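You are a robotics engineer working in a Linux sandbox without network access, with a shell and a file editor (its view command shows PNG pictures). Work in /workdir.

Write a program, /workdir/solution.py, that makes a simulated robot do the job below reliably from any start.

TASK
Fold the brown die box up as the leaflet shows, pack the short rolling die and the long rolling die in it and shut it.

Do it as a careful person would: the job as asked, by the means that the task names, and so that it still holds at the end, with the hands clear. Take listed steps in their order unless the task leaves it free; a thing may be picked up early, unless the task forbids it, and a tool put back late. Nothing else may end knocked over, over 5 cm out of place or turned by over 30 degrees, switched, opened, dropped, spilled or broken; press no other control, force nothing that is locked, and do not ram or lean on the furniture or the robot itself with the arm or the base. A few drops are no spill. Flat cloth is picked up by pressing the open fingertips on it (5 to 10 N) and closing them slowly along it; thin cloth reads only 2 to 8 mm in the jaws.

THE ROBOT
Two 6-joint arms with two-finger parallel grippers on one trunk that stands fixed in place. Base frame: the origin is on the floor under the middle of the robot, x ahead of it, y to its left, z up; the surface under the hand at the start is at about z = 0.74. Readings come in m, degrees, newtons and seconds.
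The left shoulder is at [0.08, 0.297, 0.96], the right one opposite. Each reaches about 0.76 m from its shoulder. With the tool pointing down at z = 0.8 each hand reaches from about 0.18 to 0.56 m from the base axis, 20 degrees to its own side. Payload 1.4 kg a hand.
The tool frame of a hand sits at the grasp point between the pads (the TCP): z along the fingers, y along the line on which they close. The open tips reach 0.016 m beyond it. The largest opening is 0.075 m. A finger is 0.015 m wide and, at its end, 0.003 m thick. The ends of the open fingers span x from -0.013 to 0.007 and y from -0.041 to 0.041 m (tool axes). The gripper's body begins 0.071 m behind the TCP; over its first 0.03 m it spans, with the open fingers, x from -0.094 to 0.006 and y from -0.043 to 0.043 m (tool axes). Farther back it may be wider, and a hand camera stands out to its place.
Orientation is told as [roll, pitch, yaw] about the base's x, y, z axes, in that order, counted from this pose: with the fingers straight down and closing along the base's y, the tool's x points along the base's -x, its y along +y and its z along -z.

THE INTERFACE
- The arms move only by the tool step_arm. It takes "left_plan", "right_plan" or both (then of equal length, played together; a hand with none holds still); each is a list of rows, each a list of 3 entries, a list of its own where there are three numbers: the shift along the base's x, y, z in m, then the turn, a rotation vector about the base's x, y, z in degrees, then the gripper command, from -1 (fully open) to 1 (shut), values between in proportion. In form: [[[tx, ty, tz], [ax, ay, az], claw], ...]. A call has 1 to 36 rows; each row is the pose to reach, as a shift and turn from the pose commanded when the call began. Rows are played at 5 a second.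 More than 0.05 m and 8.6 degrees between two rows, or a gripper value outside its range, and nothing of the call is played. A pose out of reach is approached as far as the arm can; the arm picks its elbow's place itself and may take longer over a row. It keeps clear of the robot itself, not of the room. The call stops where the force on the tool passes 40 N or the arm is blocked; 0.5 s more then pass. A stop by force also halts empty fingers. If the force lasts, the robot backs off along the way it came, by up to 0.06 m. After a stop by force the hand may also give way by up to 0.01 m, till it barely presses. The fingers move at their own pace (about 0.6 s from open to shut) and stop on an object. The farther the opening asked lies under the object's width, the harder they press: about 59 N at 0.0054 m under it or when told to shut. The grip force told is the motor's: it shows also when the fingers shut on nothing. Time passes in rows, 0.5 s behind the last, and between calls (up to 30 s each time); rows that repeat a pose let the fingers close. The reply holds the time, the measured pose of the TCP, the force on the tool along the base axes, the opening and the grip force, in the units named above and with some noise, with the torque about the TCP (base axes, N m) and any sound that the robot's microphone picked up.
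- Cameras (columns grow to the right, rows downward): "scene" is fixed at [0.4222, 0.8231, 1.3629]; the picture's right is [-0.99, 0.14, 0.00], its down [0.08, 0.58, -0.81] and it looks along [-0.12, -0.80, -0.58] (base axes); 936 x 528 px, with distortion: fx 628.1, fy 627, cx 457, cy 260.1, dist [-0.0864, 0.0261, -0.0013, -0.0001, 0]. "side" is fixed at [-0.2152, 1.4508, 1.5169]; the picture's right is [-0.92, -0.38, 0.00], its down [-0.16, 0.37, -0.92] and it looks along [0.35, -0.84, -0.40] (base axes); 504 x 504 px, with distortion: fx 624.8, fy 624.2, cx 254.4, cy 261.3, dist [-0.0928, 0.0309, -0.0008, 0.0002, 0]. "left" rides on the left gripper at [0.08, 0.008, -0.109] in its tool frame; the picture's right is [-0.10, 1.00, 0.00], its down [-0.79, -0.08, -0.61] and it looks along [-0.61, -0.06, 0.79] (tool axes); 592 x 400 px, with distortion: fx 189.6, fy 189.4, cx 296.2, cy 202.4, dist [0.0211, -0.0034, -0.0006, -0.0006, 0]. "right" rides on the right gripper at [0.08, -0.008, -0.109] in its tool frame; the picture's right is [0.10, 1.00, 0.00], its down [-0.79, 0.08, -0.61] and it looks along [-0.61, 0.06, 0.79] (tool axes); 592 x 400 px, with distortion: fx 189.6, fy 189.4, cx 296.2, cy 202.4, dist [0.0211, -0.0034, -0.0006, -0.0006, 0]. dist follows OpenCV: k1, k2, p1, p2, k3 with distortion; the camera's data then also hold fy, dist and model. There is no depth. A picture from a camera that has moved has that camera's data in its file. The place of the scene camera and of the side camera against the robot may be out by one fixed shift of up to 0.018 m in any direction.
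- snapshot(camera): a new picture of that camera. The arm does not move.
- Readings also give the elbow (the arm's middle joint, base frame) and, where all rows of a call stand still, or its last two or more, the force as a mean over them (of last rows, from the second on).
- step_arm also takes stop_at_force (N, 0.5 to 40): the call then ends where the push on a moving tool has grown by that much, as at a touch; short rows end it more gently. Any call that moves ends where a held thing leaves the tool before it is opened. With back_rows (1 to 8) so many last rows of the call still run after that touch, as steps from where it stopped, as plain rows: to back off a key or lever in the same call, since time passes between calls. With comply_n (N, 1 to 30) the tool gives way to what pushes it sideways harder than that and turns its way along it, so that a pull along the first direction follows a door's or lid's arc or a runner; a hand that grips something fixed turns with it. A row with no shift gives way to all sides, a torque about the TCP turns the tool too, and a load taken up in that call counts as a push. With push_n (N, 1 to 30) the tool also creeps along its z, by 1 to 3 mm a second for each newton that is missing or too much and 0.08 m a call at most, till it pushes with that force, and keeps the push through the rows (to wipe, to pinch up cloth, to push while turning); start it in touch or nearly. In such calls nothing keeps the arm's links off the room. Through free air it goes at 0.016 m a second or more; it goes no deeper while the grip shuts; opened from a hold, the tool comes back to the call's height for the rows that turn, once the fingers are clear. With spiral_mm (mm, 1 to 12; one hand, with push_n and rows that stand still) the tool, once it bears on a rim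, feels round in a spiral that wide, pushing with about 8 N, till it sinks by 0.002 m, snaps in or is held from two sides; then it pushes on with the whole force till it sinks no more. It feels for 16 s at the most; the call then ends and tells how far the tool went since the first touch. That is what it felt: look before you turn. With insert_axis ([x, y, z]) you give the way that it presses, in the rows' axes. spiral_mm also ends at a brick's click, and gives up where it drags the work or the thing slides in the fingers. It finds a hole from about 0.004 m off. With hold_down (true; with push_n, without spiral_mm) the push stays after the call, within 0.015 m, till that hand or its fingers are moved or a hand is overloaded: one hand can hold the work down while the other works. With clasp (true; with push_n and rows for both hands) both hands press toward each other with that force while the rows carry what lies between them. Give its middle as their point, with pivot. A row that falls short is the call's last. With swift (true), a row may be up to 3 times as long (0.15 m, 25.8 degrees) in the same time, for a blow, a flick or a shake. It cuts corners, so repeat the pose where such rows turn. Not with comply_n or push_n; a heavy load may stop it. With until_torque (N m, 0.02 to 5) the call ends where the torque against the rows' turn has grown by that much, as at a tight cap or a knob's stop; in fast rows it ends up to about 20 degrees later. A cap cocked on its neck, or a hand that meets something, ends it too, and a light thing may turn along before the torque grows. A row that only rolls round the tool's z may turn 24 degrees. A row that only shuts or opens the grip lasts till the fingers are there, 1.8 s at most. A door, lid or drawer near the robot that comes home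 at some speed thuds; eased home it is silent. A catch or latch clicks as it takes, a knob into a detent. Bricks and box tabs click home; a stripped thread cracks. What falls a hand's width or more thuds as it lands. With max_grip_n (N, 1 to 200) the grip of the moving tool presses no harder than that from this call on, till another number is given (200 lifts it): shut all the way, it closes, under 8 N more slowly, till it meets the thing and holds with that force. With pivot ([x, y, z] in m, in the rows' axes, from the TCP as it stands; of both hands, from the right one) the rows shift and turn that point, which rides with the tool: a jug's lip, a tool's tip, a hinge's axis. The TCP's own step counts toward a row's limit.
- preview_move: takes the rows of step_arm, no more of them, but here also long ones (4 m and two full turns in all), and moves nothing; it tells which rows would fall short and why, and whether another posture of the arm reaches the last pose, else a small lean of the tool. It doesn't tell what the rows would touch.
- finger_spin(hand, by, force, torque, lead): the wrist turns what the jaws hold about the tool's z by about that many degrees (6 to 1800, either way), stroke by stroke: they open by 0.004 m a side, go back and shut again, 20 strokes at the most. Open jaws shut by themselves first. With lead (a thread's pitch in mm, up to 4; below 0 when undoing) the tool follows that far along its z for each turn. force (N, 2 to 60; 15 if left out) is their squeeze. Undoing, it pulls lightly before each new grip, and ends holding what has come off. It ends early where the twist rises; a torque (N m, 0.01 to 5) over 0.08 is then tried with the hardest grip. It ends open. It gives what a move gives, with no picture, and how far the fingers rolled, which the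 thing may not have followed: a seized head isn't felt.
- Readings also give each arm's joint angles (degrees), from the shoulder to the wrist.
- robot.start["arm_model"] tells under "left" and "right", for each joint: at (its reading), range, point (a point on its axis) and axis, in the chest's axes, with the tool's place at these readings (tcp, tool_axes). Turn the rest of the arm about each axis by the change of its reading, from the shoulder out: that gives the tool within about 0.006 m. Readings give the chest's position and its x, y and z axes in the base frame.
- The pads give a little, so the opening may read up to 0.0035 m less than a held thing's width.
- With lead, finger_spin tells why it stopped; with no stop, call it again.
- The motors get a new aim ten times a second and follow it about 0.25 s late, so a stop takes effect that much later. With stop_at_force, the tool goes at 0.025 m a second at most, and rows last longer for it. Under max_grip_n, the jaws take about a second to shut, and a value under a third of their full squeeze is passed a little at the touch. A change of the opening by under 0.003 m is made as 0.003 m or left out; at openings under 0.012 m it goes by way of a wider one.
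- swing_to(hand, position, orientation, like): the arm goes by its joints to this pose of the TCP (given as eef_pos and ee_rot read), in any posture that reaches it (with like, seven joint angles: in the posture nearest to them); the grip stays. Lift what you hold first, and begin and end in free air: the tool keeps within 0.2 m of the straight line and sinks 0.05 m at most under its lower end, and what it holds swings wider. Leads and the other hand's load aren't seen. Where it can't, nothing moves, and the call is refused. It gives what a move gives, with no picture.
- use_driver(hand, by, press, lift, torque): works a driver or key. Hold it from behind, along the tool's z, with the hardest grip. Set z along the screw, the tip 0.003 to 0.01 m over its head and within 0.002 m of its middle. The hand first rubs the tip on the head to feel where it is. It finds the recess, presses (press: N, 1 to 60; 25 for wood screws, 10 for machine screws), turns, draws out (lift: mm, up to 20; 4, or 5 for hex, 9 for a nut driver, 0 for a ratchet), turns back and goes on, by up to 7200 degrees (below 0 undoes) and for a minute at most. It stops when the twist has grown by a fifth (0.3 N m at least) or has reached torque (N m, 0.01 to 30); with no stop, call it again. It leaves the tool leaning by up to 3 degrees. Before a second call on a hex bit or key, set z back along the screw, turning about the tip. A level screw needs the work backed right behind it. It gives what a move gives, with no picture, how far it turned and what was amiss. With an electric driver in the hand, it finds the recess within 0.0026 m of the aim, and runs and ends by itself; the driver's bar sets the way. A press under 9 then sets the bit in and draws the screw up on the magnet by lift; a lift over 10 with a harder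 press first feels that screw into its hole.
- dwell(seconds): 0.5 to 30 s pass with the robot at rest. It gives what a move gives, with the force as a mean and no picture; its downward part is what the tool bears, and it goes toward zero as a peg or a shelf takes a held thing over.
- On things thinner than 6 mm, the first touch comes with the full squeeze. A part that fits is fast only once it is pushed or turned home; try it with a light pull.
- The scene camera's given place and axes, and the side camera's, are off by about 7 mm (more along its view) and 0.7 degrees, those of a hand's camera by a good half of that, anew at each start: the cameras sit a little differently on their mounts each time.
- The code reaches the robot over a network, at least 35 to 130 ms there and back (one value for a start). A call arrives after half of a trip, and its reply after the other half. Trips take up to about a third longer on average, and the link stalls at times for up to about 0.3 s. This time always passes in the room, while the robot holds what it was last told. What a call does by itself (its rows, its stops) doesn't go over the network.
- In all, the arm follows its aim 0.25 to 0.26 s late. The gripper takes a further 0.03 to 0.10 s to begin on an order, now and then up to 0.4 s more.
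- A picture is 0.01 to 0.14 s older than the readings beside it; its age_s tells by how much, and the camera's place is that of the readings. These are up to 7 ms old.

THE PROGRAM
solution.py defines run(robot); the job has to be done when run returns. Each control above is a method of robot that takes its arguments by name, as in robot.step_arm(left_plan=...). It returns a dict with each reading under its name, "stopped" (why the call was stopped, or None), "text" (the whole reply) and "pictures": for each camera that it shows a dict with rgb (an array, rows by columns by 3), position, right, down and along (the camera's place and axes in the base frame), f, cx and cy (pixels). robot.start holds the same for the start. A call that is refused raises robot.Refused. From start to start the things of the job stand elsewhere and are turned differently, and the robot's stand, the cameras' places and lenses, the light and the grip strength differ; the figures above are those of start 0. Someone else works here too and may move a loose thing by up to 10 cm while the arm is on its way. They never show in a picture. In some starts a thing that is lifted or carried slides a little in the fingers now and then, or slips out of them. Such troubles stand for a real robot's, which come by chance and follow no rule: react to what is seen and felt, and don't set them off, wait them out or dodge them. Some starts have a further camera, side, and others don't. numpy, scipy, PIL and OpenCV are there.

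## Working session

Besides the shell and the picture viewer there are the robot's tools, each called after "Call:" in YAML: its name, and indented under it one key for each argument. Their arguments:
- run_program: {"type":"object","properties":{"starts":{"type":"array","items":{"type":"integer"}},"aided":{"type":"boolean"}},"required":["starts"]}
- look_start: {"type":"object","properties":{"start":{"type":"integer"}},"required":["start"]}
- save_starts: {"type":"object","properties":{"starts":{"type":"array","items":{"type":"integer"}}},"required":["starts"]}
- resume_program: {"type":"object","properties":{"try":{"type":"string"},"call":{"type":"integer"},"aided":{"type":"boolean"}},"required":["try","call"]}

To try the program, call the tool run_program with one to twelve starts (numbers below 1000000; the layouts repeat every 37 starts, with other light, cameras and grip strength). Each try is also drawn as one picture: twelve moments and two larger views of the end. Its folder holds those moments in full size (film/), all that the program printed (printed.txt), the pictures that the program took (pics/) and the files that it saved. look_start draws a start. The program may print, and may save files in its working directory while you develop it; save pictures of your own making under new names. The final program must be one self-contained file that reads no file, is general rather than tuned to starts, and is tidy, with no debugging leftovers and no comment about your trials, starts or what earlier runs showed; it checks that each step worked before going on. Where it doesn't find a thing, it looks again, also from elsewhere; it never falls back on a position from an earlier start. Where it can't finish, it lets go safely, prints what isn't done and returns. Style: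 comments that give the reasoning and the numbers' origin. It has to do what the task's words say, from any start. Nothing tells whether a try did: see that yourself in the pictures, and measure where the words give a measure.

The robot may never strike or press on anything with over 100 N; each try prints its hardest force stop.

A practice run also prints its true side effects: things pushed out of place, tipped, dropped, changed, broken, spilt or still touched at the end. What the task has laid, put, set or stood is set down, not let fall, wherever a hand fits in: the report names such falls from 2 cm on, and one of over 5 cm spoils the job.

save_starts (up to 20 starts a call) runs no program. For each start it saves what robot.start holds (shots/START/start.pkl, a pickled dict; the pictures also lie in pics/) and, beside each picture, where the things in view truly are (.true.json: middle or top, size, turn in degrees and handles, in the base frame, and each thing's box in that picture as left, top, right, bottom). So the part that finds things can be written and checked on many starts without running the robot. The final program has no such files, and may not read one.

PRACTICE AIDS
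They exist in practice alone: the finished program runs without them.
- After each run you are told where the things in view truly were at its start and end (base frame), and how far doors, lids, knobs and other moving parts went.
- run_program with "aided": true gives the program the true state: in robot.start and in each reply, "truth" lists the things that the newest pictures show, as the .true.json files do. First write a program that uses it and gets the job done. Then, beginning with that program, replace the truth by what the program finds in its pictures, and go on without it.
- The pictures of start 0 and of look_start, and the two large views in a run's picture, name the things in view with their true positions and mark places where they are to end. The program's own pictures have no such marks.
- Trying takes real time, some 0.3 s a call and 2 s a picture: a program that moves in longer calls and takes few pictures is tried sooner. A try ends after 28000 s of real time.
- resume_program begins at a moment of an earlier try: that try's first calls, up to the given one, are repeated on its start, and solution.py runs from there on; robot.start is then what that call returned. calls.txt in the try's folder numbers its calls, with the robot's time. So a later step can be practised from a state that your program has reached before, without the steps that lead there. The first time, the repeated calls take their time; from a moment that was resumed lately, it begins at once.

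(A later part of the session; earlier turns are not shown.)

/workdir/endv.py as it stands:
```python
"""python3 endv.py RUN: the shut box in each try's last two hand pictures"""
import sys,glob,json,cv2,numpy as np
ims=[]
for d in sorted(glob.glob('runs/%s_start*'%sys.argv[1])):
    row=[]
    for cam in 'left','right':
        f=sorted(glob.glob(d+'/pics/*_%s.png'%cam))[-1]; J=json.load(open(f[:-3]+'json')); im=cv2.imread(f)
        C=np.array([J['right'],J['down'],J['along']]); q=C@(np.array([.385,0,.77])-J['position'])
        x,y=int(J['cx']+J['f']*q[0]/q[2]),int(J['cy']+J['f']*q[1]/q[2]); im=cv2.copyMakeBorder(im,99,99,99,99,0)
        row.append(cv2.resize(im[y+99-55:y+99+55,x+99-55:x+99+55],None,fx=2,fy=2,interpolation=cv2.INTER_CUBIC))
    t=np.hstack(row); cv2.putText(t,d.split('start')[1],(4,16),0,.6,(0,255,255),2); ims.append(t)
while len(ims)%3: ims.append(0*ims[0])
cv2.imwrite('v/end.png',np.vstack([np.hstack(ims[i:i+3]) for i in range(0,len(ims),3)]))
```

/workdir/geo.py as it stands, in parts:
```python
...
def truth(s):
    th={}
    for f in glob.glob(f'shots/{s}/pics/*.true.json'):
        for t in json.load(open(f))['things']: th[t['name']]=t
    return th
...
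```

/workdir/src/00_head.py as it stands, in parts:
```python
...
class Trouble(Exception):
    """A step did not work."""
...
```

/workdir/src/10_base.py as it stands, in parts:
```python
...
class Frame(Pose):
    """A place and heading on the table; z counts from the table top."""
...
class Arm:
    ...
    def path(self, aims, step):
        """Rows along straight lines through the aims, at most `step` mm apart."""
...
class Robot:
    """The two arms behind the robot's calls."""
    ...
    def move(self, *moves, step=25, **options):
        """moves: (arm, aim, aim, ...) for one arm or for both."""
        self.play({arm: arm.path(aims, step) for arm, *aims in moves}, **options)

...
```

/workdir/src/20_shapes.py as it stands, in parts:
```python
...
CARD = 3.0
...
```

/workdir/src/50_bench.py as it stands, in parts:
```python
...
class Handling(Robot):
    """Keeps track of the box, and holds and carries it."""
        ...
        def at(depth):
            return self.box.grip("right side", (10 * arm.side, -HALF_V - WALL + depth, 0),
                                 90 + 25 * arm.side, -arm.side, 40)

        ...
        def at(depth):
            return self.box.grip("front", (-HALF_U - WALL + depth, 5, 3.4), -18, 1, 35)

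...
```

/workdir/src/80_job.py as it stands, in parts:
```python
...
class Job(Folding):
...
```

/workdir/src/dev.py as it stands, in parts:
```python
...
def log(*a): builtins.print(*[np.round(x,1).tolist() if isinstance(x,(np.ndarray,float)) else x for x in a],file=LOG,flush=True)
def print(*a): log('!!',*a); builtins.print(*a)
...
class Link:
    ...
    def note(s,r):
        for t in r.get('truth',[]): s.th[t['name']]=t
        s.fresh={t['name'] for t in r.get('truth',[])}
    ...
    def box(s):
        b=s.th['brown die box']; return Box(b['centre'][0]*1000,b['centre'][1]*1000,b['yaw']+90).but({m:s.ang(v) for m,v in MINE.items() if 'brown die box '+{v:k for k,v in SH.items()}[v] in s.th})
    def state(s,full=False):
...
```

```bash
cd /workdir && python3 - <<'EOF'
import sys; sys.path.insert(0,'/workdir')
import geo
F={25:[(13,'note','left wing'),(19,'abort',3)],26:[(14,'note','right wing'),(17,'drop',3)],27:[(15,'note','flap'),(18,'drop',3)],
28:[(13,'abort',13),(18,'shift',0)],29:[(4,'abort',8),(15,'abort',5)],30:[(6,'abort',6),(19,'flap',0)],31:[(9,'abort',5),(12,'abort',7)],
32:[(9,'abort',7),(17,'drop',4)],33:[(5,'shift',0),(10,'abort',6),(14,'skip',13)],34:[(6,'shift',0),(9,'abort2',5),(19,'shift',0)],35:[(9,'shift',0),(16,'abort',7),(19,'abort',12)],24:[]}
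T={}
for k,v in F.items():
    t=geo.truth(k); T[tuple(t['brown die box']['centre'][:2])]=v
open('inj.py','w').write('INJ=%r\n'%T+'''
CUR=dict(step=None,faults=[],grips=0,job=None)
def fault(kind,arg=None):
    for f in CUR['faults']:
        if f[0]==CUR['step'] and f[1]==kind and (arg is None or f[2]==arg): CUR['faults'].remove(f); log('** inject',f); return f
_steps=Job.steps
def steps(s):
    CUR['job']=s; th=s.link.th.get('brown die box')
    if th: CUR['faults']=list(INJ[min(INJ,key=lambda c:abs(np.array(c)-th['centre'][:2]).sum())])
    def w(i,f):
        def g():
            CUR['step']=i; CUR['grips']=0
            if fault('shift'): s.box=s.box.at(Frame(s.box.state['x']-35,s.box.state['y']+70,s.box.state['yaw']+15))
            f()
        return g
    return [(n,w(i,f)) for i,(n,f) in enumerate(_steps(s))]
Job.steps=steps
_wait=Robot.wait
def wait(s,seconds):
    if fault('abort',seconds): raise Trouble('injected')
    f=fault('abort2',seconds)
    if f: CUR['faults'].append((f[0],'abort',f[2]))
    if not fault('skip',seconds): _wait(s,seconds)
Robot.wait=wait
_approach=Handling.approach
def approach(s,goals,height=90,bent=()):
    _approach(s,goals,height,bent)
    for b in bent:
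        if isinstance(b,str) and fault('note',b): s.note({b:100})
Handling.approach=approach
_check=Handling.check_grip
def check_grip(arm,thick=CARD):
    if thick>20:
        CUR['grips']+=1
        if fault('drop',CUR['grips']):
            j=CUR['job']; a=arm.aim; j.move((arm,a._replace(gap=36),a._replace(gap=36),a._replace(gap=36),a,a,a))
    _check(arm,thick)
Handling.check_grip=staticmethod(check_grip)
_lid_to=Job.lid_to
def lid_to(s,lid,most,ahead):
    if lid==62 and fault('flap'): raise Trouble('injected')
    return _lid_to(s,lid,most,ahead)
Job.lid_to=lid_to
''')
print(T)
EOF
python3 mk.py fails=7 && python3 dry.py 1003 2>&1 | tail -4 | cut -c1-200; python3 mk.py fails=7 inj.py && python3 dry.py 1003 2>&1 | tail -12 | cut -c1-200
```

```text
{(0.41, -0.001): [(13, 'note', 'left wing'), (19, 'abort', 3)], (0.399, 0.059): [(14, 'note', 'right wing'), (17, 'drop', 3)], (0.461, -0.006): [(15, 'note', 'flap'), (18, 'drop', 3)], (0.47, 0.061): [(13, 'abort', 13), (18, 'shift', 0)], (0.478, 0.135): [(4, 'abort', 8), (15, 'abort', 5)], (0.418, 0.135): [(6, 'abort', 6), (19, 'flap', 0)], (0.363, 0.276): [(9, 'abort', 5), (12, 'abort', 7)], (0.405, -0.054): [(9, 'abort', 7), (17, 'drop', 4)], (0.354, 0.157): [(5, 'shift', 0), (10, 'abort', 6), (14, 'skip', 13)], (0.447, 0.03): [(6, 'shift', 0), (9, 'abort2', 5), (19, 'shift', 0)], (0.398, -0.016): [(9, 'shift', 0), (16, 'abort', 7), (19, 'abort', 12)], (0.524, 0.133): []}
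1003 T852 2 travel:2 c18 BODY | 2 travel:2 c16 BODY | 2 clamp:3 c15 BODY | 8 prise:24 c12 body/finger@6 | 11 fold_ear:30 c21 finger/body@35 | 11 fold_ear:30 c19 finger/body@0 | 19 tuck_flap:28 c17 fin
1003 T422 2 travel:2 c18 BODY | 2 travel:2 c16 BODY | 2 clamp:3 c15 BODY | 8 prise:24 c12 body/finger@6 | !! STOP injected
```

```bash
cd /workdir && grep -n "FAILS" dry.py; head -c 60 solution.py; echo; python3 mk.py fails=7 >/dev/null; python3 dry.py 1003 2>&1 | grep -c "STOP\|Traceback"; python3 mk.py fails=7 inj.py; head -c 40 solution.py
```

```text
84:    th0,st0=DATA[n]; G={'__name__':'sol'}; exec(compile(src,'solution.py','exec'),G); G['FAILS']=40 if any(a[:2]=='z=' for a in sys.argv) else 0
STATE=None; LAST=99; FAILS=7
"""Folds the die box from its f
0
STATE=None; LAST=99; FAILS=7
"""Folds th
```

Call:
run_program:
  starts: [135,136,137,138,139,140,141,142,143,144,145,146]
  aided: true

```text
start 135: the program ran to its end; ended at 956 s after 392 calls; force stops 0; side effects: none; picture: runs/066_start135/film.png
truly, at the start (base frame, m): brown die box middle [0.524, 0.133, 0.741], turned 92.0 degrees; short rolling die middle [0.4, 0.424, 0.748], turned 173.0 degrees; brown die box inside top [0.522, 0.133, 0.743], turned 92.0 degrees; long rolling die middle [0.391, -0.162, 0.748], turned 169.0 degrees; brown die box left lid wing middle [0.362, 0.038, 0.741], turned to 0.0 degrees (shut 90.0, open 0.0); brown die box lid flap middle [0.289, 0.126, 0.741], turned to -0.0 degrees (shut 90.0, open 0.0); brown die box right lid wing middle [0.358, 0.219, 0.741], turned to 0.0 degrees (shut 90.0, open 0.0); brown die box lid middle [0.363, 0.128, 0.741], turned to -0.0 degrees (shut 90.0, open 0.0); brown die box left back ear middle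 [0.444, 0.027, 0.741], turned to 0.0 degrees (shut 90.0, open 0.0); brown die box right back ear middle [0.439, 0.233, 0.741], turned to 0.0 degrees (shut 90.0, open 0.0); brown die box back wall middle [0.441, 0.13, 0.741], turned to -0.0 degrees (shut 90.0, open 0.0); brown die box right side middle [0.521, 0.236, 0.741], turned to -0.0 degrees (shut 90.0, open 0.0); brown die box left side middle [0.527, 0.029, 0.741], turned to -0.0 degrees (shut 90.0, open 0.0); brown die box right front ear middle [0.604, 0.238, 0.741], turned to -0.0 degrees (shut 90.0, open 0.0); brown die box left front ear middle [0.609, 0.032, 0.741], turned to -0.0 degrees (shut 90.0, open 0.0); brown die box front wall middle [0.607, 0.135, 0.741], turned to -0.0 degrees (shut 90.0, open 0.0)
truly, at the end (base frame, m): brown die box middle [0.383, -0.001, 0.741], turned 1.0 degrees; short rolling die middle [0.402, 0.024, 0.751], turned 179.0 degrees; brown die box inside top [0.383, 0.001, 0.743], turned 1.0 degrees; long rolling die middle [0.396, -0.017, 0.751], turned -179.0 degrees; brown die box wall top middle [0.384, -0.054, 0.795], turned to 79.4 degrees (shut 90.0, open 0.0); brown die box left front ear middle [0.336, -0.054, 0.768], turned to 89.6 degrees (shut 90.0, open 0.0); brown die box left back ear middle [0.335, 0.053, 0.768], turned to 89.5 degrees (shut 90.0, open 0.0); brown die box front wall middle [0.384, -0.057, 0.768], turned to 89.6 degrees (shut 90.0, open 0.0); brown die box back wall middle [0.383, 0.057, 0.768], turned to 87.8 degrees (shut 90.0, open 0.0); brown die box inner wall middle [0.384, -0.05, 0.769], turned to 99.7 degrees (shut 90.0, open 0.0); brown die box lid flap middle [0.383, -0.046, 0.768], turned to 85.2 degrees (shut 90.0, open 0.0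); brown die box right front ear middle [0.431, -0.054, 0.768], turned to 89.6 degrees (shut 90.0, open 0.0); brown die box right back ear middle [0.43, 0.053, 0.768], turned to 89.5 degrees (shut 90.0, open 0.0); brown die box left lid wing middle [0.311, 0.004, 0.773], turned to 89.0 degrees (shut 90.0, open 0.0); brown die box left side middle [0.306, -0.001, 0.768], turned to 89.7 degrees (shut 90.0, open 0.0); brown die box lid middle [0.383, 0.007, 0.792], turned to 94.6 degrees (shut 90.0, open 0.0)
truly, parts that move: brown die box left lid wing turns from 90 (shut) to 0 (open) degrees: 0 at the start, 0 to 150.2 on the way, 89 at the end; brown die box lid flap turns from 90 (shut) to 0 (open) degrees: -0 at the start, -14.3 to 113.6 on the way, 85.2 at the end; brown die box right lid wing turns from 90 (shut) to 0 (open) degrees: 0 at the start, 0 to 152.9 on the way, 90.7 at the end; brown die box lid turns from 90 (shut) to 0 (open) degrees: -0 at the start, -0.4 to 94.6 on the way, 94.6 at the end; brown die box left back ear turns from 90 (shut) to 0 (open) degrees: 0 at the start, -11.7 to 154.8 on the way, 89.5 at the end; brown die box right back ear turns from 90 (shut) to 0 (open) degrees: 0 at the start, -9.7 to 153.3 on the way, 89.5 at the end; brown die box back wall turns from 90 (shut) to 0 (open) degrees: -0 at the start, -0.5 to 90.5 on the way, 87.8 at the end; brown die box right side turns from 90 (shut) to 0 (open) degrees: -0 at the start, -0 to 139.4 on the way, 89.8 at the end

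start 136: the program ran to its end; ended at 1069 s after 456 calls; force stops 0; side effects: none; picture: runs/066_start136/film.png
truly, at the start (base frame, m): brown die box middle [0.41, -0.001, 0.741], turned 115.0 degrees; short rolling die middle [0.496, 0.314, 0.748], turned 88.0 degrees; brown die box inside top [0.409, -0.002, 0.743], turned 115.0 degrees; long rolling die middle [0.352, -0.277, 0.748], turned -167.0 degrees; brown die box left lid wing middle [0.3, -0.153, 0.741], turned to 0.0 degrees (shut 90.0, open 0.0); brown die box left back ear middle [0.379, -0.13, 0.741], turned to 0.0 degrees (shut 90.0, open 0.0); brown die box lid flap middle [0.198, -0.101, 0.741], turned to -0.0 degrees (shut 90.0, open 0.0)
truly, at the end (base frame, m): brown die box middle [0.383, -0.005, 0.741], turned 2.0 degrees; short rolling die middle [0.402, 0.026, 0.751], turned 1.0 degrees; brown die box inside top [0.383, -0.003, 0.743], turned 2.0 degrees; long rolling die middle [0.397, -0.02, 0.751], turned -178.0 degrees; brown die box wall top middle [0.385, -0.058, 0.795], turned to 78.7 degrees (shut 90.0, open 0.0); brown die box left front ear middle [0.338, -0.06, 0.768], turned to 89.6 degrees (shut 90.0, open 0.0); brown die box left back ear middle [0.334, 0.047, 0.768], turned to 89.5 degrees (shut 90.0, open 0.0); brown die box front wall middle [0.385, -0.062, 0.768], turned to 89.6 degrees (shut 90.0, open 0.0); brown die box back wall middle [0.381, 0.053, 0.768], turned to 87.7 degrees (shut 90.0, open 0.0); brown die box inner wall middle [0.385, -0.055, 0.77], turned to 100.4 degrees (shut 90.0, open 0.0); brown die box lid flap middle [0.385, -0.05, 0.769], turned to 85.6 degrees (shut 90.0, open 0.0); brown die box right front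 ear middle [0.432, -0.057, 0.768], turned to 89.6 degrees (shut 90.0, open 0.0); brown die box right back ear middle [0.429, 0.05, 0.768], turned to 89.5 degrees (shut 90.0, open 0.0); brown die box left side middle [0.307, -0.007, 0.768], turned to 89.7 degrees (shut 90.0, open 0.0); brown die box left lid wing middle [0.311, -0.002, 0.774], turned to 89.3 degrees (shut 90.0, open 0.0); brown die box lid middle [0.383, 0.002, 0.793], turned to 94.2 degrees (shut 90.0, open 0.0)
truly, parts that move: brown die box left lid wing turns from 90 (shut) to 0 (open) degrees: 0 at the start, 0 to 150.7 on the way, 89.3 at the end; brown die box left back ear turns from 90 (shut) to 0 (open) degrees: 0 at the start, -10.6 to 154.6 on the way, 89.5 at the end; brown die box lid flap turns from 90 (shut) to 0 (open) degrees: -0 at the start, -12.8 to 116.8 on the way, 85.6 at the end; brown die box right side turns from 90 (shut) to 0 (open) degrees: -0 at the start, -0 to 140 on the way, 89.5 at the end; brown die box right front ear turns from 90 (shut) to 0 (open) degrees: -0 at the start, -11.1 to 154.7 on the way, 89.6 at the end; brown die box lid turns from 90 (shut) to 0 (open) degrees: -0 at the start, -1 to 94.2 on the way, 94.2 at the end; brown die box right back ear turns from 90 (shut) to 0 (open) degrees: 0 at the start, -11.1 to 153.2 on the way, 89.5 at the end; brown die box left side turns from 90 (shut) to 0 (open) degrees: -0 at the start, -0 to 139.8 on the way, 89.7 at the end
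Could not fold the left wing: the left hand holds 0.0 mm, not 3.
Could not shut the lid: injected.

start 137: the program ran to its end; ended at 1032 s after 454 calls; force stops 0; side effects: none; picture: runs/066_start137/film.png
truly, at the start (base frame, m): brown die box middle [0.399, 0.059, 0.741], turned 106.0 degrees; short rolling die middle [0.455, 0.31, 0.748], turned -168.0 degrees; brown die box inside top [0.397, 0.058, 0.743], turned 106.0 degrees; long rolling die middle [0.297, -0.251, 0.748], turned 52.0 degrees; brown die box left lid wing middle [0.266, -0.073, 0.741], turned to 0.0 degrees (shut 90.0, open 0.0); brown die box left back ear middle [0.347, -0.062, 0.741], turned to 0.0 degrees (shut 90.0, open 0.0); brown die box lid middle [0.244, 0.016, 0.741], turned to -0.0 degrees (shut 90.0, open 0.0); brown die box right side middle [0.371, 0.158, 0.741], turned to -0.0 degrees (shut 90.0, open 0.0); brown die box right back ear middle [0.292, 0.136, 0.741], turned to 0.0 degrees (shut 90.0, open 0.0); brown die box lid flap middle [0.173, -0.004, 0.741], turned to -0.0 degrees (shut 90.0, open 0.0); brown die box back wall middle [0.319, 0.037, 0.741], turned to -0.0 degrees (shut 90.0, open 0.0); brown die box right front ear middle [0.451, 0.18, 0.741], turned to -0.0 degrees (shut 90.0, open 0.0); brown die box left side middle [0.427, -0.04, 0.741], turned to -0.0 degrees (shut 90.0, open 0.0); brown die box right lid wing middle [0.217, 0.102, 0.741], turned to 0.0 degrees (shut 90.0, open 0.0); brown die box front wall middle [0.479, 0.081, 0.741], turned to -0.0 degrees (shut 90.0, open 0.0); brown die box wall top middle [0.508, 0.089, 0.741], turned to -0.0 degrees (shut 90.0, open 0.0)
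truly, at the end (base frame, m): brown die box middle [0.384, -0.001, 0.741], turned 2.0 degrees; short rolling die middle [0.405, 0.028, 0.751], turned 179.0 degrees; brown die box inside top [0.384, 0.001, 0.743], turned 2.0 degrees; long rolling die middle [0.391, -0.016, 0.751], turned 2.0 degrees; brown die box left front ear middle [0.338, -0.055, 0.768], turned to 89.6 degrees (shut 90.0, open 0.0); brown die box wall top middle [0.385, -0.054, 0.795], turned to 86.9 degrees (shut 90.0, open 0.0); brown die box left back ear middle [0.335, 0.051, 0.768], turned to 89.5 degrees (shut 90.0, open 0.0); brown die box back wall middle [0.382, 0.057, 0.768], turned to 87.7 degrees (shut 90.0, open 0.0); brown die box front wall middle [0.385, -0.057, 0.768], turned to 89.5 degrees (shut 90.0, open 0.0); brown die box inner wall middle [0.385, -0.05, 0.769], turned to 92.4 degrees (shut 90.0, open 0.0); brown die box lid flap middle [0.385, -0.046, 0.769], turned to 85.8 degrees (shut 90.0, open 0.0); brown die box right back ear middle [0.429, 0.054, 0.768], turned to 89.6 degrees (shut 90.0, open 0.0); brown die box right front ear middle [0.432, -0.053, 0.768], turned to 89.6 degrees (shut 90.0, open 0.0); brown die box left lid wing middle [0.311, 0.002, 0.774], turned to 90.0 degrees (shut 90.0, open 0.0); brown die box lid middle [0.383, 0.006, 0.793], turned to 94.0 degrees (shut 90.0, open 0.0); brown die box left side middle [0.307, -0.003, 0.768], turned to 89.6 degrees (shut 90.0, open 0.0)
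truly, parts that move: brown die box left lid wing turns from 90 (shut) to 0 (open) degrees: 0 at the start, 0 to 151.7 on the way, 90 at the end; brown die box left back ear turns from 90 (shut) to 0 (open) degrees: 0 at the start, -9.7 to 152 on the way, 89.5 at the end; brown die box lid turns from 90 (shut) to 0 (open) degrees: -0 at the start, -1 to 94 on the way, 94 at the end; brown die box right side turns from 90 (shut) to 0 (open) degrees: -0 at the start, -0 to 139.2 on the way, 89 at the end; brown die box right back ear turns from 90 (shut) to 0 (open) degrees: 0 at the start, -9.4 to 152.6 on the way, 89.6 at the end; brown die box lid flap turns from 90 (shut) to 0 (open) degrees: -0 at the start, -17.3 to 114.9 on the way, 85.8 at the end; brown die box back wall turns from 90 (shut) to 0 (open) degrees: -0 at the start, -0.6 to 90.5 on the way, 87.7 at the end; brown die box right front ear turns from 90 (shut) to 0 (open) degrees: -0 at the start, -9.5 to 153.6 on the way, 89.6 at the end
Could not move the short die aside: the left hand holds 0.0 mm, not 28.
Could not fold the right wing: the left hand holds 0.0 mm, not 3.
Could not pack the short die: the left hand holds 0.0 mm, not 28.

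start 138: the program ran to its end; ended at 1055 s after 459 calls; force stops 0; side effects: none; picture: runs/066_start138/film.png
truly, at the start (base frame, m): brown die box middle [0.461, -0.006, 0.741], turned -84.0 degrees; short rolling die middle [0.633, 0.183, 0.748], turned -173.0 degrees; brown die box inside top [0.462, -0.006, 0.743], turned -84.0 degrees; long rolling die middle [0.457, -0.307, 0.748], turned 155.0 degrees; brown die box right front ear middle [0.389, -0.116, 0.741], turned to -0.0 degrees (shut 90.0, open 0.0); brown die box inner wall middle [0.319, -0.019, 0.741], turned to -0.0 degrees (shut 90.0, open 0.0); brown die box wall top middle [0.348, -0.017, 0.741], turned to -0.0 degrees (shut 90.0, open 0.0); brown die box front wall middle [0.378, -0.014, 0.741], turned to -0.0 degrees (shut 90.0, open 0.0); brown die box right side middle [0.471, -0.108, 0.741], turned to -0.0 degrees (shut 90.0, open 0.0); brown die box left front ear middle [0.369, 0.089, 0.741], turned to -0.0 degrees (shut 90.0, open 0.0); brown die box right back ear middle [0.553, -0.1, 0.741], turned to 0.0 degrees (shut 90.0, open 0.0); brown die box left side middle [0.451, 0.097, 0.741], turned to -0.0 degrees (shut 90.0, open 0.0); brown die box back wall middle [0.544, 0.002, 0.741], turned to -0.0 degrees (shut 90.0, open 0.0); brown die box left back ear middle [0.533, 0.105, 0.741], turned to 0.0 degrees (shut 90.0, open 0.0); brown die box right lid wing middle [0.633, -0.08, 0.741], turned to 0.0 degrees (shut 90.0, open 0.0); brown die box lid middle [0.621, 0.01, 0.741], turned to -0.0 degrees (shut 90.0, open 0.0)
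truly, at the end (base frame, m): brown die box middle [0.383, -0.003, 0.741], turned 0.0 degrees; short rolling die middle [0.401, 0.03, 0.751], turned 178.0 degrees; brown die box inside top [0.383, -0.001, 0.743], turned 0.0 degrees; long rolling die middle [0.392, -0.017, 0.751], turned -179.0 degrees; brown die box wall top middle [0.382, -0.056, 0.795], turned to 85.0 degrees (shut 90.0, open 0.0); brown die box left front ear middle [0.335, -0.056, 0.768], turned to 89.6 degrees (shut 90.0, open 0.0); brown die box left back ear middle [0.335, 0.051, 0.768], turned to 89.5 degrees (shut 90.0, open 0.0); brown die box front wall middle [0.382, -0.06, 0.768], turned to 89.5 degrees (shut 90.0, open 0.0); brown die box back wall middle [0.383, 0.055, 0.768], turned to 87.7 degrees (shut 90.0, open 0.0); brown die box inner wall middle [0.382, -0.053, 0.769], turned to 94.2 degrees (shut 90.0, open 0.0); brown die box lid flap middle [0.382, -0.048, 0.771], turned to 86.7 degrees (shut 90.0, open 0.0); brown die box right front ear middle [0.43, -0.057, 0.768], turned to 89.6 degrees (shut 90.0, open 0.0); brown die box right back ear middle [0.43, 0.05, 0.768], turned to 89.5 degrees (shut 90.0, open 0.0); brown die box left lid wing middle [0.311, 0.002, 0.775], turned to 89.8 degrees (shut 90.0, open 0.0); brown die box left side middle [0.306, -0.002, 0.768], turned to 89.4 degrees (shut 90.0, open 0.0); brown die box lid middle [0.383, 0.004, 0.794], turned to 93.1 degrees (shut 90.0, open 0.0)
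truly, parts that move: brown die box right front ear turns from 90 (shut) to 0 (open) degrees: -0 at the start, -10.6 to 155.6 on the way, 89.6 at the end; brown die box inner wall turns from 90 (shut) to 0 (open) degrees: -0 at the start, -3.9 to 108.1 on the way, 94.2 at the end; brown die box wall top turns from 90 (shut) to 0 (open) degrees: -0 at the start, -0 to 112.9 on the way, 85 at the end; brown die box front wall turns from 90 (shut) to 0 (open) degrees: -0 at the start, -0.1 to 90.4 on the way, 89.5 at the end; brown die box right side turns from 90 (shut) to 0 (open) degrees: -0 at the start, -0 to 139.8 on the way, 89.1 at the end; brown die box left front ear turns from 90 (shut) to 0 (open) degrees: -0 at the start, -8.4 to 152.2 on the way, 89.6 at the end; brown die box right back ear turns from 90 (shut) to 0 (open) degrees: 0 at the start, -10.6 to 154.4 on the way, 89.5 at the end; brown die box left side turns from 90 (shut) to 0 (open) degrees: -0 at the start, -0 to 138.8 on the way, 89.4 at the end
Could not raise the back wall: the back wall stands at only 32 degrees.
Could not fold the flap: the left hand does not reach [369. 121. 897.].
Could not pack the long die: the right hand holds 0.0 mm, not 28.

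start 139: the program ran to its end; ended at 999 s after 415 calls; force stops 0; side effects: none; picture: runs/066_start139/film.png
truly, at the start (base frame, m): brown die box middle [0.47, 0.061, 0.741], turned -84.0 degrees; short rolling die middle [0.606, 0.418, 0.748], turned -149.0 degrees; brown die box inside top [0.472, 0.061, 0.743], turned -84.0 degrees; long rolling die middle [0.576, -0.157, 0.748], turned 111.0 degrees; brown die box left front ear middle [0.376, 0.154, 0.741], turned to -0.0 degrees (shut 90.0, open 0.0); brown die box left side middle [0.458, 0.163, 0.741], turned to -0.0 degrees (shut 90.0, open 0.0); brown die box wall top middle [0.358, 0.048, 0.741], turned to -0.0 degrees (shut 90.0, open 0.0); brown die box front wall middle [0.387, 0.051, 0.741], turned to -0.0 degrees (shut 90.0, open 0.0); brown die box inner wall middle [0.328, 0.045, 0.741], turned to -0.0 degrees (shut 90.0, open 0.0); brown die box left back ear middle [0.541, 0.172, 0.741], turned to 0.0 degrees (shut 90.0, open 0.0); brown die box back wall middle [0.553, 0.07, 0.741], turned to -0.0 degrees (shut 90.0, open 0.0); brown die box right front ear middle [0.399, -0.051, 0.741], turned to -0.0 degrees (shut 90.0, open 0.0); brown die box right side middle [0.481, -0.042, 0.741], turned to -0.0 degrees (shut 90.0, open 0.0); brown die box left lid wing middle [0.623, 0.169, 0.741], turned to 0.0 degrees (shut 90.0, open 0.0); brown die box lid middle [0.63, 0.079, 0.741], turned to -0.0 degrees (shut 90.0, open 0.0); brown die box right back ear middle [0.563, -0.032, 0.741], turned to 0.0 degrees (shut 90.0, open 0.0)
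truly, at the end (base frame, m): brown die box middle [0.385, -0.003, 0.741], turned 4.0 degrees; short rolling die middle [0.403, 0.026, 0.751], turned 180.0 degrees; brown die box inside top [0.385, -0.002, 0.743], turned 4.0 degrees; long rolling die middle [0.398, -0.018, 0.751], turned -176.0 degrees; brown die box left front ear middle [0.341, -0.06, 0.768], turned to 89.6 degrees (shut 90.0, open 0.0); brown die box wall top middle [0.388, -0.057, 0.795], turned to 82.0 degrees (shut 90.0, open 0.0); brown die box left back ear middle [0.334, 0.047, 0.768], turned to 89.5 degrees (shut 90.0, open 0.0); brown die box front wall middle [0.388, -0.06, 0.768], turned to 89.5 degrees (shut 90.0, open 0.0); brown die box back wall middle [0.381, 0.054, 0.768], turned to 87.7 degrees (shut 90.0, open 0.0); brown die box inner wall middle [0.388, -0.053, 0.769], turned to 97.1 degrees (shut 90.0, open 0.0); brown die box lid flap middle [0.388, -0.048, 0.771], turned to 86.5 degrees (shut 90.0, open 0.0); brown die box right back ear middle [0.429, 0.053, 0.768], turned to 89.5 degrees (shut 90.0, open 0.0); brown die box right front ear middle [0.435, -0.054, 0.768], turned to 89.6 degrees (shut 90.0, open 0.0); brown die box left side middle [0.308, -0.008, 0.768], turned to 89.5 degrees (shut 90.0, open 0.0); brown die box left lid wing middle [0.312, -0.003, 0.775], turned to 88.9 degrees (shut 90.0, open 0.0); brown die box lid middle [0.384, 0.004, 0.794], turned to 93.2 degrees (shut 90.0, open 0.0)
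truly, parts that move: brown die box left front ear turns from 90 (shut) to 0 (open) degrees: -0 at the start, -7.8 to 154.6 on the way, 89.6 at the end; brown die box left side turns from 90 (shut) to 0 (open) degrees: -0 at the start, -0 to 138.5 on the way, 89.5 at the end; brown die box wall top turns from 90 (shut) to 0 (open) degrees: -0 at the start, -0 to 102.5 on the way, 82 at the end; brown die box front wall turns from 90 (shut) to 0 (open) degrees: -0 at the start, -0.1 to 90.8 on the way, 89.5 at the end; brown die box inner wall turns from 90 (shut) to 0 (open) degrees: -0 at the start, -5.3 to 108.7 on the way, 97.1 at the end; brown die box left back ear turns from 90 (shut) to 0 (open) degrees: 0 at the start, -7.8 to 151.9 on the way, 89.5 at the end; brown die box back wall turns from 90 (shut) to 0 (open) degrees: -0 at the start, -0.5 to 90.5 on the way, 87.7 at the end; brown die box right front ear turns from 90 (shut) to 0 (open) degrees: -0 at the start, -10.7 to 155.1 on the way, 89.6 at the end
Could not fold the left wing: injected.

start 140: the program ran to its end; ended at 1094 s after 473 calls; force stops 1, the hardest at 40 N; side effects: none; picture: runs/066_start140/film.png
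truly, at the start (base frame, m): brown die box middle [0.478, 0.135, 0.741], turned -99.0 degrees; short rolling die middle [0.418, 0.341, 0.748], turned -133.0 degrees; brown die box inside top [0.479, 0.135, 0.743], turned -99.0 degrees; long rolling die middle [0.34, -0.191, 0.748], turned -137.0 degrees; brown die box right front ear middle [0.38, 0.047, 0.741], turned to -0.0 degrees (shut 90.0, open 0.0); brown die box right side middle [0.461, 0.033, 0.741], turned to -0.0 degrees (shut 90.0, open 0.0); brown die box right back ear middle [0.543, 0.021, 0.741], turned to 0.0 degrees (shut 90.0, open 0.0); brown die box wall top middle [0.366, 0.153, 0.741], turned to -0.0 degrees (shut 90.0, open 0.0); brown die box inner wall middle [0.337, 0.158, 0.741], turned to -0.0 degrees (shut 90.0, open 0.0); brown die box front wall middle [0.395, 0.149, 0.741], turned to -0.0 degrees (shut 90.0, open 0.0); brown die box back wall middle [0.56, 0.122, 0.741], turned to -0.0 degrees (shut 90.0, open 0.0); brown die box right lid wing middle [0.625, 0.02, 0.741], turned to 0.0 degrees (shut 90.0, open 0.0); brown die box left front ear middle [0.412, 0.25, 0.741], turned to -0.0 degrees (shut 90.0, open 0.0); brown die box left side middle [0.494, 0.237, 0.741], turned to -0.0 degrees (shut 90.0, open 0.0); brown die box lid middle [0.637, 0.11, 0.741], turned to -0.0 degrees (shut 90.0, open 0.0); leaflet middle [0.708, -0.246, 0.873], turned -94.0 degrees
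truly, at the end (base frame, m): brown die box middle [0.385, -0.005, 0.741], turned 0.0 degrees; short rolling die middle [0.405, 0.019, 0.751], turned 176.0 degrees; brown die box inside top [0.385, -0.003, 0.743], turned 0.0 degrees; long rolling die middle [0.394, -0.022, 0.751], turned -178.0 degrees; brown die box wall top middle [0.385, -0.059, 0.795], turned to 80.6 degrees (shut 90.0, open 0.0); brown die box left front ear middle [0.338, -0.058, 0.768], turned to 89.6 degrees (shut 90.0, open 0.0); brown die box left back ear middle [0.338, 0.048, 0.768], turned to 89.6 degrees (shut 90.0, open 0.0); brown die box front wall middle [0.385, -0.062, 0.768], turned to 89.5 degrees (shut 90.0, open 0.0); brown die box back wall middle [0.385, 0.053, 0.768], turned to 87.7 degrees (shut 90.0, open 0.0); brown die box inner wall middle [0.385, -0.055, 0.769], turned to 98.5 degrees (shut 90.0, open 0.0); brown die box lid flap middle [0.385, -0.05, 0.768], turned to 85.3 degrees (shut 90.0, open 0.0); brown die box right front ear middle [0.433, -0.058, 0.768], turned to 89.6 degrees (shut 90.0, open 0.0); brown die box right back ear middle [0.433, 0.048, 0.768], turned to 89.5 degrees (shut 90.0, open 0.0); brown die box left lid wing middle [0.313, 0.0, 0.774], turned to 89.1 degrees (shut 90.0, open 0.0); brown die box left side middle [0.309, -0.005, 0.768], turned to 89.7 degrees (shut 90.0, open 0.0); brown die box lid middle [0.385, 0.002, 0.792], turned to 94.5 degrees (shut 90.0, open 0.0)
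truly, parts that move: brown die box right front ear turns from 90 (shut) to 0 (open) degrees: -0 at the start, -9.6 to 153.9 on the way, 89.6 at the end; brown die box right side turns from 90 (shut) to 0 (open) degrees: -0 at the start, -0 to 139.3 on the way, 90.1 at the end; brown die box right back ear turns from 90 (shut) to 0 (open) degrees: 0 at the start, -9.5 to 150.9 on the way, 89.5 at the end; brown die box wall top turns from 90 (shut) to 0 (open) degrees: -0 at the start, -0 to 99.1 on the way, 80.6 at the end; brown die box inner wall turns from 90 (shut) to 0 (open) degrees: -0 at the start, -6.9 to 110.4 on the way, 98.5 at the end; brown die box front wall turns from 90 (shut) to 0 (open) degrees: -0 at the start, -0 to 91.6 on the way, 89.5 at the end; brown die box back wall turns from 90 (shut) to 0 (open) degrees: -0 at the start, -0.6 to 90.5 on the way, 87.7 at the end; brown die box right lid wing turns from 90 (shut) to 0 (open) degrees: 0 at the start, 0 to 152.4 on the way, 90.4 at the end
Could not fold up the first side: injected.
Could not raise and lock the front wall: stopped in row 2 (right hand): the force on the tool passed its limit at 40 N (the readings are from after the stop); the commanded pose is now the measured one.
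Could not fold the flap: injected.

start 141: the program ran to its end; ended at 1047 s after 458 calls; force stops 0; side effects: none; picture: runs/066_start141/film.png
truly, at the start (base frame, m): brown die box middle [0.418, 0.135, 0.741], turned -14.0 degrees; short rolling die middle [0.292, 0.312, 0.748], turned -109.0 degrees; brown die box inside top [0.418, 0.136, 0.743], turned -14.0 degrees; long rolling die middle [0.464, -0.184, 0.748], turned 163.0 degrees; brown die box left back ear middle [0.337, 0.239, 0.741], turned to 0.0 degrees (shut 90.0, open 0.0); brown die box left side middle [0.318, 0.159, 0.741], turned to -0.0 degrees (shut 90.0, open 0.0); brown die box left lid wing middle [0.368, 0.315, 0.741], turned to 0.0 degrees (shut 90.0, open 0.0); brown die box back wall middle [0.438, 0.216, 0.741], turned to -0.0 degrees (shut 90.0, open 0.0); brown die box left front ear middle [0.298, 0.079, 0.741], turned to -0.0 degrees (shut 90.0, open 0.0); brown die box lid middle [0.456, 0.291, 0.741], turned to -0.0 degrees (shut 90.0, open 0.0); brown die box front wall middle [0.398, 0.054, 0.741], turned to -0.0 degrees (shut 90.0, open 0.0); brown die box lid flap middle [0.473, 0.363, 0.741], turned to -0.0 degrees (shut 90.0, open 0.0); brown die box wall top middle [0.391, 0.025, 0.741], turned to -0.0 degrees (shut 90.0, open 0.0); brown die box right back ear middle [0.538, 0.191, 0.741], turned to 0.0 degrees (shut 90.0, open 0.0); brown die box right side middle [0.518, 0.11, 0.741], turned to -0.0 degrees (shut 90.0, open 0.0); brown die box right lid wing middle [0.545, 0.272, 0.741], turned to 0.0 degrees (shut 90.0, open 0.0)
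truly, at the end (base frame, m): brown die box middle [0.385, -0.014, 0.741], turned 2.0 degrees; short rolling die middle [0.406, 0.017, 0.751], turned 178.0 degrees; brown die box inside top [0.385, -0.012, 0.743], turned 2.0 degrees; long rolling die middle [0.397, -0.027, 0.751], turned -179.0 degrees; brown die box left front ear middle [0.34, -0.069, 0.768], turned to 89.6 degrees (shut 90.0, open 0.0); brown die box wall top middle [0.387, -0.067, 0.795], turned to 83.4 degrees (shut 90.0, open 0.0); brown die box front wall middle [0.387, -0.07, 0.768], turned to 89.5 degrees (shut 90.0, open 0.0); brown die box inner wall middle [0.387, -0.063, 0.769], turned to 95.8 degrees (shut 90.0, open 0.0); brown die box lid flap middle [0.387, -0.059, 0.771], turned to 86.9 degrees (shut 90.0, open 0.0); brown die box left back ear middle [0.336, 0.038, 0.768], turned to 89.5 degrees (shut 90.0, open 0.0); brown die box back wall middle [0.383, 0.044, 0.768], turned to 87.6 degrees (shut 90.0, open 0.0); brown die box right front ear middle [0.435, -0.065, 0.768], turned to 89.6 degrees (shut 90.0, open 0.0); brown die box left side middle [0.309, -0.016, 0.768], turned to 89.4 degrees (shut 90.0, open 0.0); brown die box left lid wing middle [0.313, -0.012, 0.775], turned to 89.6 degrees (shut 90.0, open 0.0); brown die box right back ear middle [0.431, 0.042, 0.768], turned to 89.5 degrees (shut 90.0, open 0.0); brown die box lid middle [0.385, -0.006, 0.794], turned to 92.9 degrees (shut 90.0, open 0.0)
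truly, parts that move: brown die box left back ear turns from 90 (shut) to 0 (open) degrees: 0 at the start, -10.9 to 152.2 on the way, 89.5 at the end; brown die box left side turns from 90 (shut) to 0 (open) degrees: -0 at the start, -0 to 139.9 on the way, 89.4 at the end; brown die box left lid wing turns from 90 (shut) to 0 (open) degrees: 0 at the start, 0 to 151.6 on the way, 89.6 at the end; brown die box back wall turns from 90 (shut) to 0 (open) degrees: -0 at the start, -0.5 to 90.5 on the way, 87.6 at the end; brown die box left front ear turns from 90 (shut) to 0 (open) degrees: -0 at the start, -10.9 to 154.5 on the way, 89.6 at the end; brown die box lid turns from 90 (shut) to 0 (open) degrees: -0 at the start, -0.2 to 92.9 on the way, 92.9 at the end; brown die box front wall turns from 90 (shut) to 0 (open) degrees: -0 at the start, -0 to 90.5 on the way, 89.5 at the end; brown die box lid flap turns from 90 (shut) to 0 (open) degrees: -0 at the start, -15.9 to 119.6 on the way, 86.9 at the end
Could not fold in the far front ear: injected.
Could not shut the lid: injected.

start 142: the program crashed; ended at 490 s after 213 calls; force stops 0; side effects: none; picture: runs/066_start142/film.png
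truly, at the start (base frame, m): brown die box middle [0.363, 0.276, 0.741], turned 3.0 degrees; short rolling die middle [0.205, 0.41, 0.748], turned -43.0 degrees; brown die box inside top [0.363, 0.277, 0.743], turned 3.0 degrees; long rolling die middle [0.33, -0.037, 0.748], turned 23.0 degrees; brown die box lid middle [0.355, 0.437, 0.741], turned to -0.0 degrees (shut 90.0, open 0.0); brown die box left lid wing middle [0.264, 0.435, 0.741], turned to 0.0 degrees (shut 90.0, open 0.0); brown die box back wall middle [0.359, 0.359, 0.741], turned to -0.0 degrees (shut 90.0, open 0.0); brown die box left back ear middle [0.256, 0.353, 0.741], turned to 0.0 degrees (shut 90.0, open 0.0); brown die box inner wall middle [0.37, 0.133, 0.741], turned to -0.0 degrees (shut 90.0, open 0.0); brown die box lid flap middle [0.351, 0.51, 0.741], turned to -0.0 degrees (shut 90.0, open 0.0); brown die box wall top middle [0.369, 0.163, 0.741], turned to -0.0 degrees (shut 90.0, open 0.0); brown die box left front ear middle [0.264, 0.188, 0.741], turned to -0.0 degrees (shut 90.0, open 0.0); brown die box right lid wing middle [0.446, 0.444, 0.741], turned to 0.0 degrees (shut 90.0, open 0.0); brown die box left side middle [0.26, 0.27, 0.741], turned to -0.0 degrees (shut 90.0, open 0.0); brown die box right back ear middle [0.462, 0.363, 0.741], turned to 0.0 degrees (shut 90.0, open 0.0); brown die box front wall middle [0.367, 0.192, 0.741], turned to -0.0 degrees (shut 90.0, open 0.0)
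truly, at the end (base frame, m): brown die box middle [0.386, -0.005, 0.741], turned -2.0 degrees; short rolling die middle [0.485, -0.146, 0.748], turned 42.0 degrees; brown die box inside top [0.386, -0.003, 0.743], turned -2.0 degrees; long rolling die middle [0.539, -0.264, 0.748], turned 0.0 degrees; brown die box lid flap middle [0.394, 0.23, 0.742], turned to 0.0 degrees (shut 90.0, open 0.0); brown die box left lid wing middle [0.301, 0.162, 0.742], turned to 0.1 degrees (shut 90.0, open 0.0); brown die box inner wall middle [0.381, -0.134, 0.785], turned to 4.1 degrees (shut 90.0, open 0.0); brown die box lid middle [0.392, 0.156, 0.742], turned to 0.0 degrees (shut 90.0, open 0.0); brown die box wall top middle [0.382, -0.113, 0.764], turned to 21.2 degrees (shut 90.0, open 0.0); brown die box left back ear middle [0.307, 0.081, 0.768], turned to -1.0 degrees (shut 90.0, open 0.0); brown die box front wall middle [0.383, -0.086, 0.751], turned to 21.7 degrees (shut 90.0, open 0.0); brown die box right lid wing middle [0.482, 0.156, 0.742], turned to 0.0 degrees (shut 90.0, open 0.0); brown die box left front ear middle [0.332, -0.056, 0.773], turned to 89.4 degrees (shut 90.0, open 0.0); brown die box back wall middle [0.389, 0.078, 0.741], turned to 0.0 degrees (shut 90.0, open 0.0); brown die box right front ear middle [0.435, -0.06, 0.772], turned to 90.0 degrees (shut 90.0, open 0.0); brown die box right back ear middle [0.469, 0.075, 0.768], turned to -1.0 degrees (shut 90.0, open 0.0)
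truly, parts that move: brown die box lid turns from 90 (shut) to 0 (open) degrees: -0 at the start, -0.1 to 0.1 on the way, 0 at the end; brown die box left lid wing turns from 90 (shut) to 0 (open) degrees: 0 at the start, 0 to 0.2 on the way, 0.1 at the end; brown die box back wall turns from 90 (shut) to 0 (open) degrees: -0 at the start, -0.4 to 0.2 on the way, 0 at the end; brown die box left back ear turns from 90 (shut) to 0 (open) degrees: 0 at the start, -12.5 to 0.3 on the way, -1 at the end; brown die box inner wall turns from 90 (shut) to 0 (open) degrees: -0 at the start, -3.7 to 15.5 on the way, 4.1 at the end; brown die box lid flap turns from 90 (shut) to 0 (open) degrees: -0 at the start, -0 to -0 on the way, 0 at the end; brown die box wall top turns from 90 (shut) to 0 (open) degrees: -0 at the start, -0.1 to 42.6 on the way, 21.2 at the end; brown die box left front ear turns from 90 (shut) to 0 (open) degrees: -0 at the start, -12.5 to 151.8 on the way, 89.4 at the end
Could not raise and lock the front wall: injected.
Traceback (most recent call last):
  File "solution.py", line 1988, in run
    u=j.work([wrapped(i,*s) for i,s in enumerate(j.steps())][first:LAST+1]); L.step=None if u else LAST+1; log('END',u,L.state(True))
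  File "solution.py", line 1852, in work
    step()
    ~~~~^^
  File "solution.py", line 1980, in step
    try: f()
         ~^^
  File "solution.py", line 2022, in g
    f()
    ~^^
  File "solution.py", line 1595, in raise_front
    bent=[("front", "top")] + ["inner"] * (self.angle("front") > 41))
                              ~~~~~~~~~~^~~~~~~~~~~~~~~~~~~~~~~~~~~~
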